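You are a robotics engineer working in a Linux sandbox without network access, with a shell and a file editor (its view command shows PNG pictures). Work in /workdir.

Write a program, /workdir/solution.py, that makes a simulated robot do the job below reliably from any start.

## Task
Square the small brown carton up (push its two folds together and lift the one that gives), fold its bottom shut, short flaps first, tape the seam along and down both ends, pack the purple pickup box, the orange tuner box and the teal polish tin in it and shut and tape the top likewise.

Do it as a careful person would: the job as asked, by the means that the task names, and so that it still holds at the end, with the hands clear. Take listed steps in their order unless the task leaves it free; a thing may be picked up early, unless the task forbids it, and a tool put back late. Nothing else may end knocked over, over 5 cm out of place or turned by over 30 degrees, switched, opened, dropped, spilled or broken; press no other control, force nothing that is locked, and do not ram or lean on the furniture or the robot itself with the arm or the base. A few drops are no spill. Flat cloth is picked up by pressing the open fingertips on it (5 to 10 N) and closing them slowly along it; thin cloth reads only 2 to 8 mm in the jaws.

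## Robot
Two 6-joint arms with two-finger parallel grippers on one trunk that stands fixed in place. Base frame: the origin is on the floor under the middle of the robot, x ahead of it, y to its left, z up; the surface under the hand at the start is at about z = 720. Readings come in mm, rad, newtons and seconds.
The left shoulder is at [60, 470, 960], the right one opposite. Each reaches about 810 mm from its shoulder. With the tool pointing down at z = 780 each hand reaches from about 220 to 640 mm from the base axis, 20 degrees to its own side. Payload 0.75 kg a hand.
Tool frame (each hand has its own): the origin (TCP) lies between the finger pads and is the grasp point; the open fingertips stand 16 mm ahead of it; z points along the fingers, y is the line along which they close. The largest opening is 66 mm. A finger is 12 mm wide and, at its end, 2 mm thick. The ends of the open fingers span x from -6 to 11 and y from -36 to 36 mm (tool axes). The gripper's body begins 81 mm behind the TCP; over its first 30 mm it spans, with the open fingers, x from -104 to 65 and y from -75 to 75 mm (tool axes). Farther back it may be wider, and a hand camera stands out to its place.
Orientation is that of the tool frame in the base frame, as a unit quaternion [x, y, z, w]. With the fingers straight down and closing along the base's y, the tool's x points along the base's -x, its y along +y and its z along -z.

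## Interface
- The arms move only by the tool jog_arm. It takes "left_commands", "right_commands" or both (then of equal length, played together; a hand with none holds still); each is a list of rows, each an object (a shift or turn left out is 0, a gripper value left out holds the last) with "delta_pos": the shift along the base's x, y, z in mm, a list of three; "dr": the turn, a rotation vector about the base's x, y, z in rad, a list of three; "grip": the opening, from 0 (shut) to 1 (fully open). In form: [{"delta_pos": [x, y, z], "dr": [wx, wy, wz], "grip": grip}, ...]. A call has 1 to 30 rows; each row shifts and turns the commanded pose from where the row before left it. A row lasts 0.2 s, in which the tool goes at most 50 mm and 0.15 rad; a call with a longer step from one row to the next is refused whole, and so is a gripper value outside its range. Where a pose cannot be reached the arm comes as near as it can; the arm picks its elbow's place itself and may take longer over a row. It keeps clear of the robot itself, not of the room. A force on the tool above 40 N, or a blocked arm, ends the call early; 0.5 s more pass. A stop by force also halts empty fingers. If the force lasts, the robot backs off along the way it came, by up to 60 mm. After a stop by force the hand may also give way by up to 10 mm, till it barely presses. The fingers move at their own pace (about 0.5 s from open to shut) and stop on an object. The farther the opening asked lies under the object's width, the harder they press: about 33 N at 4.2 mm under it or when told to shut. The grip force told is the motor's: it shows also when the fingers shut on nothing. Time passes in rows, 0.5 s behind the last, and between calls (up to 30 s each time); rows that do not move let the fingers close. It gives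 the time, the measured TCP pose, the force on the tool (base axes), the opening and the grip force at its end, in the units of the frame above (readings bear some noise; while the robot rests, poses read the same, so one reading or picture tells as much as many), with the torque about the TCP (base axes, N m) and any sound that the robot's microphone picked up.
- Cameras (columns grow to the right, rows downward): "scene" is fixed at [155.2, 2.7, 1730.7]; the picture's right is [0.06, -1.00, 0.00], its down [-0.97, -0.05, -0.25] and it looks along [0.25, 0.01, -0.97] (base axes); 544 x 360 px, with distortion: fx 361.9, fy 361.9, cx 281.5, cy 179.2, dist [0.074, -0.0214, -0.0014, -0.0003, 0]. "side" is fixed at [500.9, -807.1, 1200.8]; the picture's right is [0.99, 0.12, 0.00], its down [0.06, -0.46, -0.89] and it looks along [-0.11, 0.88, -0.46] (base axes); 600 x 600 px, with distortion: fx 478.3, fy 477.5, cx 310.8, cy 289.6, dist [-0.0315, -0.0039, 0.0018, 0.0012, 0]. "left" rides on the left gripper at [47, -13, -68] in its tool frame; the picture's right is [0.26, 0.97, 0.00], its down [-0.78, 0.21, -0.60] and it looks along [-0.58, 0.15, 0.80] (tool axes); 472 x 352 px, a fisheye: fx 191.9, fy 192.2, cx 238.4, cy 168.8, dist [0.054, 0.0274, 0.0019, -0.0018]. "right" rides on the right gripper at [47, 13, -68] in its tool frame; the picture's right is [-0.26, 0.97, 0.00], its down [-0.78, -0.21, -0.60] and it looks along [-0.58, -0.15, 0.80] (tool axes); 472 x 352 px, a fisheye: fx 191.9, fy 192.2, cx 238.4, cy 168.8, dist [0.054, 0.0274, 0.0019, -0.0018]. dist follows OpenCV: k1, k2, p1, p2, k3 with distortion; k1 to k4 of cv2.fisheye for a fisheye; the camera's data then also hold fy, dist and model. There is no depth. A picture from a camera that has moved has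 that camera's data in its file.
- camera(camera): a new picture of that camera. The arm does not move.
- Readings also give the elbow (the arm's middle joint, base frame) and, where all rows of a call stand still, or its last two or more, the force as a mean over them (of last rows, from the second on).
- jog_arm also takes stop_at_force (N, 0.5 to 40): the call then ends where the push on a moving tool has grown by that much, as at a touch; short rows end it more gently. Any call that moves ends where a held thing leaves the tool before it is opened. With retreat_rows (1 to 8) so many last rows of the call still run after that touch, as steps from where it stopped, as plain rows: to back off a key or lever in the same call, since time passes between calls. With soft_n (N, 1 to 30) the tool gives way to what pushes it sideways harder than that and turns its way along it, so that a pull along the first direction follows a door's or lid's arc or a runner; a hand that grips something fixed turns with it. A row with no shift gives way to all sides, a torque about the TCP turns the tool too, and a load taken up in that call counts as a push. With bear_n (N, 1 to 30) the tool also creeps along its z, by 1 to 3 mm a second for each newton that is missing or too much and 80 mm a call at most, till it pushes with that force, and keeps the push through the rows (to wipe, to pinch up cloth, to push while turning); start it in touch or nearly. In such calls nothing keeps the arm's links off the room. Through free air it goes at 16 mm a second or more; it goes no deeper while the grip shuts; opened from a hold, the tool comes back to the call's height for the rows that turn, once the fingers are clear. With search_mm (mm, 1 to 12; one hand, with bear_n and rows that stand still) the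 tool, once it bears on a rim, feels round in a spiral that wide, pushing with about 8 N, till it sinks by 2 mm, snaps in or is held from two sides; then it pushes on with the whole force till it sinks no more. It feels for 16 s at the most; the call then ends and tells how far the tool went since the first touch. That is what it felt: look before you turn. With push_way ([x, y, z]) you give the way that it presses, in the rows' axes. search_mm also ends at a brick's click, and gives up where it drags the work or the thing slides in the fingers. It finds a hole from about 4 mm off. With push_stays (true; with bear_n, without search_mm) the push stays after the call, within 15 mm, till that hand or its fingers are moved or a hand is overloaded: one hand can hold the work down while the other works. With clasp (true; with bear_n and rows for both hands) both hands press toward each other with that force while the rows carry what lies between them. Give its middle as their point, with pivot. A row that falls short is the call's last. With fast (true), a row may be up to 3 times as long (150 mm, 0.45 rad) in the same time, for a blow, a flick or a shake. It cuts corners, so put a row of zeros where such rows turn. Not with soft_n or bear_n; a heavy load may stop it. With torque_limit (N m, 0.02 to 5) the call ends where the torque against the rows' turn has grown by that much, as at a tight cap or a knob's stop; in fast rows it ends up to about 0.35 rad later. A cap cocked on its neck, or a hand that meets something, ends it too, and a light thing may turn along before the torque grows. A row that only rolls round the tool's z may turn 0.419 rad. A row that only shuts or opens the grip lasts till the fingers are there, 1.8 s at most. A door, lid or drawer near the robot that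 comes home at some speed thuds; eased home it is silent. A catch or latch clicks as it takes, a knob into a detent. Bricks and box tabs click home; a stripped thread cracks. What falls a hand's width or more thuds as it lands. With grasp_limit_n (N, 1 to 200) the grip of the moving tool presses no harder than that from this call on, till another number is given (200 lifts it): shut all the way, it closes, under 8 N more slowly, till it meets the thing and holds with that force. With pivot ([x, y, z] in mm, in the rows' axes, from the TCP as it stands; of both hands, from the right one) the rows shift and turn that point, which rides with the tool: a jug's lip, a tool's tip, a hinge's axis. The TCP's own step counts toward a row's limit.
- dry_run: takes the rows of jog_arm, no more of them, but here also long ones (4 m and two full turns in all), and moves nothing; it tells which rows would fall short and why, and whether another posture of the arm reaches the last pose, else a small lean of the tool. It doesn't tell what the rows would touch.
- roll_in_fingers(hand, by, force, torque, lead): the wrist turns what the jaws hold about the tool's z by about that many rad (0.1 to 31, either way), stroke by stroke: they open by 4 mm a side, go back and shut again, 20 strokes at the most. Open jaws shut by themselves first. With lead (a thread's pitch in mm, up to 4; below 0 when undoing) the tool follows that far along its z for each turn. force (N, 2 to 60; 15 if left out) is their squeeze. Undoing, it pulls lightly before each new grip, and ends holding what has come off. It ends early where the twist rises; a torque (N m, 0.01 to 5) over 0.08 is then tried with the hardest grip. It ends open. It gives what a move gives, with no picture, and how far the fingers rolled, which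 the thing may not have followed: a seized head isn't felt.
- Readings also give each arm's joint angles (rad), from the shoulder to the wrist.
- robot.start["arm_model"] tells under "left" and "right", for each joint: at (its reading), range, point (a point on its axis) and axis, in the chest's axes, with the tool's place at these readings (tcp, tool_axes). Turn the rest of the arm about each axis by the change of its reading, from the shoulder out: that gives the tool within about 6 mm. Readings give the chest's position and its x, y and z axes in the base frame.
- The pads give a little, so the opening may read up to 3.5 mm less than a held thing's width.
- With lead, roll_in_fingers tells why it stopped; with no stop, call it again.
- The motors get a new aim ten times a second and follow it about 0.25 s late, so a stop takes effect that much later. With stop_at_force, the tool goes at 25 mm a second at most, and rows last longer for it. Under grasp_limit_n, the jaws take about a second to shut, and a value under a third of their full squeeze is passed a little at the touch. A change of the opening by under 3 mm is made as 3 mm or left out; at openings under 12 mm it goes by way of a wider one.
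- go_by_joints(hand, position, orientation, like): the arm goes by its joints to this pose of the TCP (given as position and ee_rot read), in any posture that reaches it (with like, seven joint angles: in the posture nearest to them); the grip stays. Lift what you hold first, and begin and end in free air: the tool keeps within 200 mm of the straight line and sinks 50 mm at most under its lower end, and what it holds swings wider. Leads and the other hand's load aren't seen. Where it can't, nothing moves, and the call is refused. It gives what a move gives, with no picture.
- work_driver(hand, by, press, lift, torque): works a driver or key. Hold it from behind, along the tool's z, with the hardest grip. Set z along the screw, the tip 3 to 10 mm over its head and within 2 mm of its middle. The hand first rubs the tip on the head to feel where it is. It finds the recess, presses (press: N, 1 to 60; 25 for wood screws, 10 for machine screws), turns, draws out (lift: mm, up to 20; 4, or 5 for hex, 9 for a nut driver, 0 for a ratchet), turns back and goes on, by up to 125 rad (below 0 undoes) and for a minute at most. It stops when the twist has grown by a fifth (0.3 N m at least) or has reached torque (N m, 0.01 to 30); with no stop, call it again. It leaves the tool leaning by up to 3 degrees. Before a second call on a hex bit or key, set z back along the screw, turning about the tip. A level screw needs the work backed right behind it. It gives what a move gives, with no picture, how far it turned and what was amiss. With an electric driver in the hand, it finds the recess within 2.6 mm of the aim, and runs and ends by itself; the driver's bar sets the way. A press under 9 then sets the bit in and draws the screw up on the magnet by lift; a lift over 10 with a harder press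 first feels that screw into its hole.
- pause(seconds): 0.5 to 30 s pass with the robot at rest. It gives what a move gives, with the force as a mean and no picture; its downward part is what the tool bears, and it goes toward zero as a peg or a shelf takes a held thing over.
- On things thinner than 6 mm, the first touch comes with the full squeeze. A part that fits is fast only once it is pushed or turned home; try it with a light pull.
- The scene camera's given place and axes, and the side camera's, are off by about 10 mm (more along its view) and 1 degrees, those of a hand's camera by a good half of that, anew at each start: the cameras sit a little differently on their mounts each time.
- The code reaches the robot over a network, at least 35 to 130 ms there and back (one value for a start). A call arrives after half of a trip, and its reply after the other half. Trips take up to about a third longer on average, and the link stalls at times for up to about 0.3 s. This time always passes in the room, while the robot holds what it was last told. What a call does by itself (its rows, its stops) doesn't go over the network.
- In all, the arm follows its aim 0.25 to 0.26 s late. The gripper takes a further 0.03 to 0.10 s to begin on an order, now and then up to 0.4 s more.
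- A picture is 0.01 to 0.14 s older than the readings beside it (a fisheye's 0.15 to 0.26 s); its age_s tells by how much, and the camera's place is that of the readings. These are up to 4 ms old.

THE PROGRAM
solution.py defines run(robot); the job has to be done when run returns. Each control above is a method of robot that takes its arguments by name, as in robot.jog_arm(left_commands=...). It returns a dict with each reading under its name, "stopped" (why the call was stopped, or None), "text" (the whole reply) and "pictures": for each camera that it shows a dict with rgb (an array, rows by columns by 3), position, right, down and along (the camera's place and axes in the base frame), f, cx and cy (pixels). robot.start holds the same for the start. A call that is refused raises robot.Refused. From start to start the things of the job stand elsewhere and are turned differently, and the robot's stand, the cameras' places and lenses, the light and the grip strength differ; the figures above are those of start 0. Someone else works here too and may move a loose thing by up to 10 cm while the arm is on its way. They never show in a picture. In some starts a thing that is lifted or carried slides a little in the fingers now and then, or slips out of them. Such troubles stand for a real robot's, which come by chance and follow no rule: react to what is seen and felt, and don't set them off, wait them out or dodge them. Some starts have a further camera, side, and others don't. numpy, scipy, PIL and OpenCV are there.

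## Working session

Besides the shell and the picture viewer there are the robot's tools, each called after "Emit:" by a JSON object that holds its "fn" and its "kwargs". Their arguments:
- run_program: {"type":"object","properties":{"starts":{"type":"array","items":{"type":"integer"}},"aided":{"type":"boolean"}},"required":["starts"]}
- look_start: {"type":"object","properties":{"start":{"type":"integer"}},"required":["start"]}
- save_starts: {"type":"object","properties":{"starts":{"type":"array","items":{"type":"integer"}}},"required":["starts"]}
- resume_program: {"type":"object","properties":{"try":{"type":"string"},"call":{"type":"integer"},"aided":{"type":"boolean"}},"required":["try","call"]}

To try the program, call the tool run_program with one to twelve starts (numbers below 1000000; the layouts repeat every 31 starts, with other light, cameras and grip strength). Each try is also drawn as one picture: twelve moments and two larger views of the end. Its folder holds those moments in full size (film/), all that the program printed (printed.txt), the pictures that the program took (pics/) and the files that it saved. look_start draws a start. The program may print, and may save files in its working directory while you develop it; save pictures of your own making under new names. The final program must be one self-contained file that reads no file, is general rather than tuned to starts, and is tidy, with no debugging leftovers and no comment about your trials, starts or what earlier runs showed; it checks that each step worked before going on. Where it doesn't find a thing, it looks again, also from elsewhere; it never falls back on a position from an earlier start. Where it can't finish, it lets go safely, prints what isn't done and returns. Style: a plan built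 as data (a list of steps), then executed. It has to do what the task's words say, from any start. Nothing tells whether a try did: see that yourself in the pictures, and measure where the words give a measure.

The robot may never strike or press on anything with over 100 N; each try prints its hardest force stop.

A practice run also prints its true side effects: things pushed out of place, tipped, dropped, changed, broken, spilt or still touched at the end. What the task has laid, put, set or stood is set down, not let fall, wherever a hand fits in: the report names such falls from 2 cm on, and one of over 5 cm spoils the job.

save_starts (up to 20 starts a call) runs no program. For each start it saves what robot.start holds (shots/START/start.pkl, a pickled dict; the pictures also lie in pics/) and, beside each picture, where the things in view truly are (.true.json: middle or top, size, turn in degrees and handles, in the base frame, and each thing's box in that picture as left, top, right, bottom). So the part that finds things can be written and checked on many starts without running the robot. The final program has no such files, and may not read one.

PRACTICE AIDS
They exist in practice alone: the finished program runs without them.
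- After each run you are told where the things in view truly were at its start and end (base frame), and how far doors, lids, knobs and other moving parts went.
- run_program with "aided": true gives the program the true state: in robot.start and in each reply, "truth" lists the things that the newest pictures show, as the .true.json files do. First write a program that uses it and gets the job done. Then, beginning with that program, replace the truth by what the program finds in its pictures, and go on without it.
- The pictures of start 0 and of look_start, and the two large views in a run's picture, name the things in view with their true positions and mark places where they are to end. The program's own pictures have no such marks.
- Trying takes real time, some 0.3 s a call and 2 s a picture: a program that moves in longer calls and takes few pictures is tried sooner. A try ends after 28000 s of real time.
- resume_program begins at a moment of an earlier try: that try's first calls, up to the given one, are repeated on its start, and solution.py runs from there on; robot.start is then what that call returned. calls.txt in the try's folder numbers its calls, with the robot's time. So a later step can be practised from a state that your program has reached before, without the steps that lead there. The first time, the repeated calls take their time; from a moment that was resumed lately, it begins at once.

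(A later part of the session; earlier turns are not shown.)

```bash
cd /workdir; cat src/b_arm.py src/d_things.py
```

```text
# ---------------------------------------------------------------------------------------------------------------------
# The arms: kinematics, bulk and motion. Poses are true ones; the joints' zero errors are taken out on the way in and out.
# ---------------------------------------------------------------------------------------------------------------------
UPPER_ARM, FOREARM, WRIST, ELBOW_SET = 305.9, 300.0, 199.8, 0.1965
LOWEST, HIGHEST = vec(-3.0, -1.76, 0.09, -3.0, -1.78, -3.0), vec(3.0, 1.168, 3.05, 3.0, 2.145, 3.0)
STIFFNESS = vec(75, 265, 227, 40, 120, 11) * 1000
FRICTION = np.radians([0.2, 0.73, 0.5, 0.2, 0.2, 0.2])
JAWS = 66.0
TIP, TIP_LOW, TIP_HIGH = vec(2.5, 0, 16), vec(9, 0, 16), vec(-4, 0, 16)
PLATE = Box(vec(-60, 0, 777), np.eye(3), vec(480, 1300, 114))


class Trouble(Exception):
    """A step went wrong in a way that a fresh attempt may mend."""


@dataclass
class Pose:
    """A pose of the tool, with the opening in mm and the force that it is to exert at a point of the tool."""
    p: np.ndarray
    R: np.ndarray
    gap: float = None
    force: np.ndarray = (0, 0, 0)
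    contact: np.ndarray = (0, 0, 0)

    @classmethod
    def touching(cls, point, R, contact=TIP, gap=None, force=(0, 0, 0)):
        return cls(point - R @ contact, R, gap, force, contact)

    def __add__(self, shift):
        return replace(self, p=self.p + shift)

    def back(self, distance):
        return self + -self.R[:, 2] * distance

    def point(self, local=None):
        return self.p + self.R @ (self.contact if local is None else local)

    def toward(self, other, share):
        """The pose so far along the straight way of the other's point of contact."""
        a, b = self.point(other.contact), other.point()
        return Pose.touching(a + (b - a) * share, rotation(turn_between(self.R, other.R) * share) @ self.R, other.contact,
                             other.gap, np.multiply(self.force, 1 - share) + np.multiply(other.force, share))

    def turned(self, axis, angle, about):
        return replace(self, p=about + turn(axis, angle) @ (self.p - about), R=turn(axis, angle) @ self.R)


def in_step(paths, speed, spin):
    """Each hand's poses row by row, so that all reach their next pose together. The first pose is where it stands."""
    rows = {hand: path[:1] for hand, path in paths.items()}
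    for i in range(1, max(map(len, paths.values()))):
        legs = {hand: (rows[hand][-1], path[min(i, len(path) - 1)]) for hand, path in paths.items()}
        seconds = max(max(norm(b.p - a.p) / speed, norm(turn_between(a.R, b.R)) / spin,
                          norm(np.subtract(b.force, a.force)) * 2 / speed) for a, b in legs.values())
        count = max(1, int(np.ceil(seconds / 0.2 - 0.01)))
        for hand, (a, b) in legs.items():
            rows[hand] += [a.toward(b, share) for share in np.arange(1, count + 1) / count]
    return rows


def spin(axis, angles):
    """Matrices of turns, in radians, about the y axis (1) or the z axis (2)."""
    i, j = (axis + 1) % 3, (axis + 2) % 3
    m = np.zeros(np.shape(angles) + (3, 3))
    m[..., axis, axis], m[..., i, i], m[..., j, j] = 1, np.cos(angles), np.cos(angles)
    m[..., j, i], m[..., i, j] = np.sin(angles), -np.sin(angles)
    return m


def gripper_parts(gap, side):
    """Corner points, in the tool's axes, of the fingers, the rail, the two cameras and the motor."""
    def block(xs, ys, zs):
        return list(product(xs, ys, zs))

    fingers = [sum((block((2.5 - w, 2.5 + w), (s * gap / 2, s * (gap / 2 + t)), [z])
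                    for z, w, t in ((16, 6.5, 2), (-17, 17, 12), (-50, 28, 22), (-81, 28, 30))), []) for s in (1, -1)]
    mount = [(x, y, z) for x, z in ((-101, -96), (-63, -113), (-111, -117), (-73, -140), (-30, -140)) for y in (-22, 22)]
    return [np.array(part, float) for part in (
        *fingers, block((-35, 35), (-75, -25, 25, 75), (-81, -111)), mount,
        block((29, 65), (-13 * side - 18, -13 * side + 18), (-50, -86)), block((-32, 32), (-35, 35), (-125, -170)))]


class Hand:
    def __init__(self, name):
        self.name, self.side = name, 1 if name == 'left' else -1
        self.shoulder = vec(60, 470 * self.side, 960)
        self.zero_error, self.mount_error, self.bias, self.sag = np.zeros(6), np.zeros(6), np.zeros(3), np.zeros(3)
        self.reading = self.at = self.joints = self.force = self.gap = None
        self.goal = self.sent = self.aim = self.lag = None
        self.holds = self.held = self.source = None

    def read(self, reply):
        def value(key):
            return np.array(reply[f'{self.name}_{key}'], float)

        self.reading = Pose(value('position'), Rotation.from_quat(value('ee_rot')).as_matrix())
        self.joints = value('joint angles')[[0, 1, 3, 4, 5, 6]] + self.zero_error
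        self.force, self.gap = value('ft_force'), float(value('opening'))
        true, told = self.pose(self.joints), self.pose(self.joints - self.zero_error)
        self.at = Pose(self.reading.p + true.p - told.p - self.bias, true.R @ told.R.T @ self.reading.R)

    def halt(self, sent=None):
        """Go on from where the hand stands, after a move that did not run to its end."""
        self.goal, self.sent, self.aim, self.lag = self.at, sent or self.reading, self.joints, np.zeros(6)

    @property
    def miss(self):
        """How far the point of contact lies from where it was sent."""
        return self.at.point(self.goal.contact) - self.goal.point()

    @property
    def load(self):
        return self.held.boxes() if self.held else []

    def learn(self, error):
        """Take the readings to be off by so much more, as a touch or a look has shown."""
        self.bias, self.at, self.goal = self.bias + error, self.at + -error, self.goal + -error

    def links(self, q):
        """Elbow, wrist, TCP and the axes of forearm, wrist and tool at the joint angles."""
        base = spin(2, -self.side * q[..., 0])
        elbow = self.shoulder + (base @ spin(1, q[..., 1] + ELBOW_SET))[..., 2] * UPPER_ARM
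        forearm = base @ spin(1, q[..., 1] + q[..., 2])
        wrist, rolled = elbow + forearm[..., 2] * FOREARM, forearm @ spin(2, -self.side * q[..., 3])
        tool = rolled @ spin(1, q[..., 4]) @ spin(2, -self.side * q[..., 5])
        return elbow, wrist, wrist + tool[..., 2] * WRIST, forearm, rolled, tool

    def pose(self, q):
        links = self.links(q)
        return Pose(links[2], links[5])

    def solve(self, places, axes, flipped):
        """Joint angles for a run of poses, with the wrist bent one way or the other, and the reach left over in mm."""
        w = places - axes[..., 2] * WRIST - self.shoulder
        toward, span = np.arctan2(w[:, 1], w[:, 0]), norm(w)
        bend = np.arccos(np.clip((span ** 2 - UPPER_ARM ** 2 - FOREARM ** 2) / (2 * UPPER_ARM * FOREARM), -1, 0.995))
        lift = np.arctan2(norm(w[:, :2]), w[:, 2]) - np.arctan2(FOREARM * np.sin(bend), UPPER_ARM + FOREARM * np.cos(bend))
        m = (spin(2, toward) @ spin(1, lift + bend)).transpose(0, 2, 1) @ axes
        s = -1 if flipped else 1
        q = np.column_stack([-self.side * toward, lift - ELBOW_SET, bend + ELBOW_SET,
                             -self.side * np.arctan2(s * m[:, 1, 2], s * m[:, 0, 2]),
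                             s * np.arccos(np.clip(m[:, 2, 2], -1, 1)),
                             -self.side * np.arctan2(s * m[:, 2, 1], -s * m[:, 2, 0])])
        return np.unwrap(q, axis=0), 600 - span

    def joints_near(self, pose, near):
        options = [self.solve(pose.p[None], pose.R[None], flipped)[0][0] for flipped in (False, True)]
        return min((near + wrap(q - near, 2 * np.pi) for q in options), key=lambda q: np.abs(q - near).sum())

    def track(self, poses, flipped):
        """The joint angles along the poses, and the least room that they leave to a joint's end or a wild swing."""
        q, spare = self.solve(np.array([pose.p for pose in poses]), np.array([pose.R for pose in poses]), flipped)
        told = q - self.zero_error
        jump = np.abs(np.diff(q, axis=0, prepend=q[:1])).max()
        return q, min((told - LOWEST).min(), (HIGHEST - told).min(), spare.min() / 100, 0.7 - jump)

    def bulk(self, q, gap=JAWS):
        """Points on the gripper, its load and the forearm for each row of joint angles, and how thick each is."""
        elbow, wrist, tcp, _, _, tool = self.links(q)
        local = np.concatenate(gripper_parts(gap, self.side) + [box.corners() for box in self.load])
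        arm = [wrist + (elbow - wrist) * share for share in np.linspace(0, 1, 6)]
        points = np.concatenate([tcp[:, None] + local @ tool.transpose(0, 2, 1), np.stack(arm, 1)], 1)
        return points, np.r_[np.zeros(len(local)), np.full(6, 42)]

    def clearance(self, q, boxes, gap=JAWS):
        """How near the arm comes to any of the boxes, for each row of joint angles."""
        points, thick = self.bulk(q, gap)
        return np.min([(box.distance(points) - thick).min(1) for box in [PLATE, *boxes]], axis=0)

    def boxes(self, q=None):
        """The gripper, its load and the forearm as obstacles for the other arm."""
        elbow, wrist, tcp, forearm, _, tool = self.links(self.joints if q is None else q)
        parts = [Box((part.max(0) + part.min(0)) / 2, np.eye(3), np.ptp(part, axis=0))
                 for part in gripper_parts(20 if self.held else JAWS, self.side)]
        return [Box(tcp + tool @ box.middle, tool @ box.axes, box.size) for box in parts + self.load] + [
            Box((elbow + wrist) / 2, forearm, vec(80, 80, FOREARM + 80))]

    def give(self, q, goal):
        """How far the soft joints yield to the goal's force and to the weight of the load."""
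        elbow, wrist, _, forearm, rolled, tool = self.links(q)
        axes = [-self.side * Z, forearm[:, 1], forearm[:, 1], -self.side * forearm[:, 2], rolled[:, 1], -self.side * tool[:, 2]]
        pivots = np.array([self.shoulder, self.shoulder, elbow, wrist, wrist, wrist])
        moments = np.cross(goal.point() - pivots, goal.force)
        if self.held:
            moments += np.cross(goal.point(self.held.middle) - pivots, Z * self.held.weight)
        return (moments * axes).sum(1) / STIFFNESS

    def commands(self, goals):
        """What to ask for so that the arm passes through the goals with their forces, despite softness and friction."""
        q, asked = self.joints, []
        for goal in goals:
            q = self.joints_near(goal + (self.bias + self.sag), q)
            aim = q + self.give(q, goal)
            self.goal, self.aim, self.lag = goal, aim, np.clip(self.lag + 8 * (aim - self.aim), -FRICTION, FRICTION)
            told = aim + self.lag - self.zero_error
            asked.append(replace(self.pose(told + np.clip(told.clip(LOWEST, HIGHEST) - told, -0.06, 0.06)), gap=goal.gap))
        return asked


class Rig:
    """Both arms. Moves take a dict from a hand to a pose or a list of poses."""

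    def __init__(self, robot):
        self.robot, self.left, self.right = robot, Hand('left'), Hand('right')
        self.hands, self.reply, self.sounds = (self.left, self.right), robot.start, ''
        for hand in self.hands:
            hand.read(robot.start)
            hand.halt()

    def other(self, hand):
        return self.right if hand is self.left else self.left

    def call(self, name, **arguments):
        reply = getattr(self.robot, name)(**arguments)
        if 'left_position' in reply:
            self.reply = reply
            for hand in self.hands:
                hand.read(reply)
        self.sounds += ' '.join(re.findall(r'heard: (.*)', reply['text']))
        return reply

    def wait(self, seconds):
        self.call('pause', seconds=seconds)

    def send(self, commands, **options):
        """Play commanded poses, a row each. True if a touch that was asked for ended the move."""
        rows = in_step({hand: [hand.sent, *poses] for hand, poses in commands.items()}, 245, 42)
        for first in range(0, len(rows[next(iter(rows))]) - 1, 30):
            parts = {hand: poses[first:first + 31] for hand, poses in rows.items()}
            reply = self.call('jog_arm', **options, **{f'{hand.name}_commands': [
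                {'delta_pos': (b.p - a.p).tolist(), 'dr': np.radians(turn_between(a.R, b.R)).tolist(),
                 **({} if b.gap is None else {'grip': float(np.clip(b.gap / JAWS, 0, 1))})}
                for a, b in zip(part, part[1:])] for hand, part in parts.items()})
            short = re.search(r'out of reach[^\n]*?row (\d+)', reply['text'])
            touched = re.search(r'row (\d+).*as was asked', reply['stopped'] or '')
            brushed = re.search(r'row (\d+) \((\w+) hand.*left the tool', reply['stopped'] or '')
            if brushed and not getattr(self, brushed[2]).holds:
                for hand in parts:
                    hand.sent = hand.reading
                return self.send({hand: poses[first + int(brushed[1]):] for hand, poses in rows.items()}, **options)
            for hand, part in parts.items():
                if touched:
                    a, b = part[int(touched[1]) - 1:][:2]
                    way = unit(b.p - a.p)
                    hand.halt(Pose(a.p + way * ((hand.reading.p - a.p) @ way), b.R))
                elif reply['stopped'] or f'{hand.name} hand out of reach' in reply['text']:
                    hand.halt()
                elif short:
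                    hand.halt(part[int(short[1])])
                else:
                    hand.sent = part[-1]
            if touched:
                return True
            if reply['stopped'] or short:
                raise Trouble(reply['stopped'] or 'a pose was out of reach')
        return False

    def move(self, goals, speed=150, spin=35, **options):
        paths = {hand: [hand.goal, *(poses if isinstance(poses, list) else [poses])] for hand, poses in goals.items()}
        return self.send({hand: hand.commands(rows[1:]) for hand, rows in in_step(paths, speed, spin).items()}, **options)

    def shift(self, shifts, **options):
        return self.move({hand: replace(hand.goal + by, gap=None, force=(0, 0, 0)) for hand, by in shifts.items()}, **options)

    def grip(self, gaps, **options):
        self.send({hand: [replace(hand.sent, gap=gap)] for hand, gap in gaps.items()}, **options)

    def let_go(self, hand, gap):
        hand.holds = hand.held = None
        self.grip({hand: gap})

    def settle(self, goals, within=2.0, rounds=2, **options):
        """Move, then take up the sag that the readings show."""
        self.move(goals, **options)
        for _ in range(rounds):
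            off = {hand: replace(hand.goal, gap=None) for hand in goals if norm(hand.miss) > within}
            if not off:
                break
            for hand in off:
                hand.sag = np.clip(hand.sag - hand.miss, -30, 30)
            self.move(off)

    def release(self, *hands):
        """Stop pushing, and stay where the hands are."""
        for hand in hands:
            hand.sag = np.zeros(3)
        self.move({hand: hand.at for hand in hands}, speed=60)

    def touch(self, hand, way, expected, beyond=12, force=3):
        """Feel along the way for something that should lie so far ahead. A stop well short of it is only friction."""
        start = hand.at.p
        for _ in range(3):
            self.shift({hand: way * 2.5}, speed=12)
            if not self.shift({hand: way * (expected + beyond - (hand.at.p - start) @ way)}, speed=12, stop_at_force=force):
                return False
            if (hand.at.p - start) @ way > expected - 8:
                break
            force += 1.5
        return True

    def feel(self, hand, pose, way=-Z):
        """Move on till the hand touches as it would in the pose, and learn from that where it is."""
        if not self.touch(hand, way, (pose.p - hand.at.p) @ way):
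            raise Trouble(f'the {hand.name} hand does not touch where it should')
        hand.learn(way * ((hand.at.p - pose.p) @ way))

    def routes(self, hand, goal, boxes):
        """Ways by the joints to the goal's joint angles, with the shoulder drawn back more or less, the best first."""
        boxes, found = [*boxes, *self.other(hand).boxes(), Box(vec(500, 0, TABLE - 50), np.eye(3), vec(2e3, 3e3, 100))], []
        for lifts in product((0, 0.14, 0.3, 0.5), repeat=2):
            stops = [q - vec(0, lift, 0, 0, 0, 0) for q, lift in zip((hand.joints, goal), lifts)]
            legs = [np.linspace(a, b, int(np.abs(b - a).max() / 0.09) + 2)
                    for a, b in zip([hand.joints, *stops], [*stops, goal])]
            room = hand.clearance(np.concatenate(legs), boxes)
            gone = np.cumsum(np.abs(np.diff(np.concatenate(legs), axis=0, prepend=[hand.joints])).max(1))
            wanted = np.minimum(np.minimum(room[0] - 4 + gone * 60, room[-1] - 4 + (gone[-1] - gone) * 60), 40)
            flips = stops[0][4] * stops[1][4] < 0
            fault = max(0, (wanted - room).max(), flips * (70 - hand.clearance(legs[1], boxes).min()) / 2)
            found.append((fault + 4 * sum(lifts), fault, flips, legs))
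        return [route[1:] for route in sorted(found, key=lambda route: route[0])]

    def swing(self, hand, goal, boxes, gap=None, speed=220):
        """Go through free air to the goal's joint angles."""
        hand.learn(-hand.bias)
        hand.sag, hand.goal = np.zeros(3), hand.at
        for fault, flips, legs in self.routes(hand, goal, boxes)[:6]:
            if fault > 28:
                break
            out, across, back = [[replace(hand.pose(q), gap=gap) for q in leg[1:]] for leg in legs]
            if not flips:
                self.move({hand: out + across + back}, speed, 40)
                return
            self.move({hand: out}, speed, 40)
            told = legs[1][-1] - hand.zero_error
            try:
                reply = self.call('go_by_joints', hand=hand.name, position=hand.pose(told).p.tolist(),
                                  orientation=Rotation.from_matrix(hand.pose(told).R).as_quat().tolist(),
                                  like=np.insert(told, 2, 0).tolist())
            except self.robot.Refused:
                continue
            hand.halt(None if reply['stopped'] else hand.pose(told))
            if reply['stopped']:
                raise Trouble(reply['stopped'])
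            self.move({hand: back}, speed, 40)
            return
        raise Trouble(f'the {hand.name} arm finds no free way')


# ---------------------------------------------------------------------------------------------------------------------
# The things of the job
# ---------------------------------------------------------------------------------------------------------------------
LONG, SHORT, FLAP, CARD = 210.0, 140.0, 70.0, 3.5
LONG_HINGE, SHORT_HINGE = 50.5, 47.0
TOP, BOTTOM = 0, 1
FRONT, RIGHT, BACK, LEFT = range(4)


@dataclass
class Thing:
    middle: np.ndarray
    axes: np.ndarray
    spread, weight = (10, 10, 3), 1.0

    @property
    def yaw(self):
        return azimuth(self.axes[:, 0])

    def moved(self, by):
        """Shifted by the first two values and turned about the upright by the third."""
        return replace(self, middle=self.middle + at_height(by, 0), axes=turn(Z, by[2]) @ self.axes)

    def placed(self, place, yaw):
        return self.moved([*(place - self.middle)[:2], yaw - self.yaw])

    def laid(self, level=TABLE):
        """The thing as it would lie flat beneath its place."""
        return replace(self, middle=at_height(self.middle, level + self.size[2] / 2), axes=turn(Z, self.yaw))

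    def rivals(self, views):
        """Poses from which to fit the thing, where edges near its own may mislead."""
        return [self]

    def point(self, *local):
        return self.middle + self.axes @ vec(*local)

    def within(self, pose):
        """The thing in the axes of a tool at the pose."""
        return replace(self, middle=pose.R.T @ (self.middle - pose.p), axes=pose.R.T @ self.axes)

    def carried(self, pose):
        return replace(self, middle=pose.point(self.middle), axes=pose.R @ self.axes)

    def holding(self, grip, moved):
        """The hand's pose that brings the thing, held at the grip, to where the moved one is."""
        turned = moved.axes @ self.axes.T
        return Pose(moved.middle + turned @ (grip.p - self.middle), turned @ grip.R)


@dataclass
class Block(Thing):
    """A box of goods, whose top has a pale strip and a round logo, or the board that the goods lie on."""
    size: np.ndarray
    colour: str

    def boxes(self):
        return [Box(self.middle, self.axes, self.size)]

    def paint(self):
        length, width, _ = self.size
        if self.colour == 'any':
            return [('any', slab(0, 0, length, width))]
        strip, logo = slab(0, width * 3 / 8, length, width / 4), disc(-length / 3, -width / 10, width / 4)
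        return [(self.colour, lambda u, v: np.maximum(slab(0, 0, length, width)(u, v), -np.minimum(strip(u, v), logo(u, v)))),
                ('pale', lambda u, v: np.minimum(strip(u, v), logo(u, v)))]

    def outline(self, eye):
        outline = Outline.of_box(self.boxes()[0])
        if self.colour != 'any':
            strip = [self.point(*self.size * (end, 0.25, 0.5)) for end in (-0.5, 0.5)]
            outline.edges = np.concatenate([outline.edges, [strip]])
        return outline


@dataclass
class Tin(Block):
    def rivals(self, views):
        return [self.moved([x, y, 0]) for x, y in product((0, -12, 12), repeat=2)]

    def paint(self):
        return [('grey', disc(0, 0, self.size[0] / 2))]

    def outline(self, eye):
        outline = Outline.of_drum(self.middle, self.axes, self.size[0] / 2, self.size[2], eye)
        lid = [self.point(21 * cosd(angle), 21 * sind(angle), self.size[2] / 2) for angle in range(0, 361, 24)]
        outline.edges = np.concatenate([outline.edges, list(zip(lid, lid[1:]))])
        return outline


@dataclass
class Gun(Thing):
    """The tape gun. Its first axis runs from the handle to the roller, its third along the roller."""
    size, weight = vec(307, 125, 58), 4.5
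    ROLL, HANDLE, ROLLER, GRIP = vec(38.4, 8.4, 0), vec(-84, -18, 0), vec(142.5, -51, 0), vec(-46, -18, -8)
    FACE, BREADTH = (-22, -18, 13), 21.2

    def moved(self, by):
        """Six values shift it and turn it about the grip, in its own axes."""
        if len(by) == 3:
            return super().moved(by)
        axes = self.axes @ rotation(by[3:])
        return Gun(self.point(*self.GRIP + by[:3]) - axes @ self.GRIP, axes)

    def swivelled(self, angle):
        turned = self.moved([0, 0, angle])
        return turned.moved([*(self.point(*self.ROLL) - turned.point(*self.ROLL))[:2], 0])

    def red_handle(self, views):
        """How many of a dozen points on the handle show red in the views, less those that show another colour."""
        points = np.array([self.point(*self.HANDLE + (along, 0, 10)) for along in range(-55, 56, 10)])
        pixels = [view.camera.pixel(points) for view in views]
        return sum((sample(view.colours['red'], at) * 2 - 1) @ sample(view.usable, at) for view, at in zip(views, pixels))

    def rivals(self, views):
        best = max(sorted(range(-180, 180, 2), key=abs), key=lambda angle: self.swivelled(angle).red_handle(views))
        return [self.swivelled(best + angle) for angle in (0, 4, -4)]

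    def boxes(self):
        return [Box(self.point(*middle), self.axes, vec(*size)) for middle, size in (
            (self.HANDLE, (140, 24, 36)), (self.ROLL, (110, 110, 58)), ((125, -40, 0), (60, 46, 58)))]

    def bodies(self):
        """The corners of the convex parts that are strongly coloured: handle, roll, and the roller with the tape to it."""
        rims = np.array([heading(angle) + Z * side for angle, side in product(range(0, 360, 20), (-1, 1))])
        parts = (self.HANDLE + CORNERS * (63, 9, 15), self.ROLL + rims * (53, 53, 22.5),
                 np.concatenate([self.ROLLER + rims * (11, 11, 22.5), self.ROLL + rims[:2] * (0, 0, 22.5)]))
        return [self.middle + part @ self.axes.T for part in parts]

    def paint(self):
        return [('red', disc(*self.ROLL[:2], 36)), ('red', slab(*self.HANDLE[:2], 130, 26))]

    def outline(self, eye):
        hub = Outline.of_drum(self.point(*self.ROLL + 23.5 * Z), self.axes, 36.6, 0, eye)
        return (Outline.of_drum(self.point(*self.ROLL), self.axes, 54, 47, eye) + Outline(hub.edges[:16], hub.faces[:0])
                + Outline.of_drum(self.point(*self.ROLLER), self.axes, 12, 49, eye)
                + Outline.of_rounded(Box(self.point(*self.HANDLE), self.axes, vec(127, 19, 30)), eye))


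@dataclass
class Carton(Thing):
    """Its axes run along the front wall, from front to back and to the bottom end. Shear is the angle at its folds.

    Bends holds how far the flaps are folded in: by end (top, bottom) and by wall (front, right, back, left)."""
    shear: float
    bends: np.ndarray

    @property
    def slant(self):
        return self.axes @ vec(cosd(self.shear), sind(self.shear), 0)

    @property
    def upper_end(self):
        return BOTTOM if self.axes[2, 2] > 0 else TOP

    @property
    def lying(self):
        return self.axes[2, 1] > 0.7

    @property
    def flat(self):
        return self.shear < 10

    @property
    def spread(self):
        return Thing.spread + (() if self.flat else (6,) if self.lying else (5, 8, 8, 8, 8))

    def moved(self, by):
        """Five further values change the shear and the bends of the upper flaps. A lying front wall stays put."""
        carton = super().moved(by)
        if len(by) > 3:
            fold, carton.shear, carton.bends = carton.at(-1, -1), self.shear + by[3], self.bends.copy()
            carton.bends[self.upper_end, :len(by) - 4] += by[4:]
            if self.lying:
                carton.middle = carton.middle + fold - carton.at(-1, -1)
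        return carton

    def at(self, along, across, height=0):
        """A point by its shares of the half length and half width, and by mm toward the bottom end."""
        return self.middle + self.axes[:, 0] * along * LONG / 2 + self.slant * across * SHORT / 2 + self.axes[:, 2] * height

    def faces(self):
        """The four walls, then the flaps of the top and the bottom; the first side of a flap is its hinge."""
        corners, down = [self.at(*c) for c in ((-1, -1), (1, -1), (1, 1), (-1, 1))], self.axes[:, 2]
        walls, flaps = [], {-1: [], 1: []}
        for k in range(4):
            along = unit(corners[(k + 1) % 4] - corners[k])
            out = np.cross(along, down)
            a, b = corners[k] + (out - along) * CARD / 2, corners[(k + 1) % 4] + (out + along) * CARD / 2
            half = down * (SHORT_HINGE if k % 2 else LONG_HINGE)
            walls.append([a - half, b - half, b + half, a + half])
            for end, bend in zip((-1, 1), self.bends[:, k]):
                leaf = FLAP * (down * end * cosd(bend) - out * sind(bend))
                c, d = a + along * 4 + half * end, b - along * 4 + half * end
                flaps[end].append([c, d, d + leaf, c + leaf])
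        return np.array(walls + flaps[-1] + flaps[1])

    def hinge(self, wall, end=None):
        """The middle of a flap's hinge, at the upper end unless another is named, and the way out through its wall."""
        faces = self.faces()
        a, b, _, c = faces[wall]
        return faces[4 + 4 * (self.upper_end if end is None else end) + wall, :2].mean(0), unit(np.cross(b - a, c - a))

    def sheared(self, shear):
        return self.moved([0, 0, 0, shear - self.shear])

    def bent(self, *bends):
        return self.moved([0, 0, 0, 0, *(bends - self.bends[self.upper_end])])

    def boxes(self):
        return [Box(f.mean(0), np.column_stack([unit(f[1] - f[0]), unit(f[3] - f[0]), unit(np.cross(f[1] - f[0], f[3] - f[0]))]),
                    vec(norm(f[1] - f[0]), norm(f[3] - f[0]), 2 * CARD)) for f in self.faces()]

    def paint(self):
        return [('card', slab(0, 0, LONG + SHORT, 2 * (LONG_HINGE + FLAP)))]

    def outline(self, eye):
        faces = self.faces()
        edges = np.stack([faces, np.roll(faces, -1, 1)], 2)
        creased, loose = self.bends.ravel() > 15, np.repeat(self.bends[:, [FRONT, BACK]].min(1) < 82, 4)
        return Outline(np.concatenate([edges[:4, 1], edges[4:, 1:][loose].reshape(-1, 2, 3), edges[4:, 0][creased]]), faces)


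def flat_carton():
    return Carton(vec(0, 0, TABLE + 6), np.column_stack([X, Z, -Y]), 2.0, np.zeros((2, 4)))


def standing_carton(x, y, yaw, upper_end):
    up = 1 if upper_end == BOTTOM else -1
    bends = np.zeros((2, 4)) if upper_end == BOTTOM else np.array([[0.0] * 4, [90.0] * 4])
    return Carton(vec(x, y, TABLE + LONG_HINGE + (FLAP if upper_end == BOTTOM else CARD / 2)),
                  np.column_stack([heading(yaw), heading(yaw + 90) * up, Z * up]), 90.0, bends)


def order_board():
    return Block(vec(0, 0, TABLE + 4.5), np.eye(3), vec(150, 290, 9), 'any')


def goods():
    def on_board(kind, size, colour):
        return kind(vec(0, 0, TABLE + 9 + size[2] / 2), np.eye(3), vec(*size), colour)

    return {'purple box': on_board(Block, (100, 55, 40), 'purple'), 'orange box': on_board(Block, (95, 50, 45), 'orange'),
            'tin': on_board(Tin, (52, 52, 50), 'grey')}


def outline_of(things, eye):
    outlines = [thing.outline(eye) for thing in things]
    return sum(outlines[1:], outlines[0])
```

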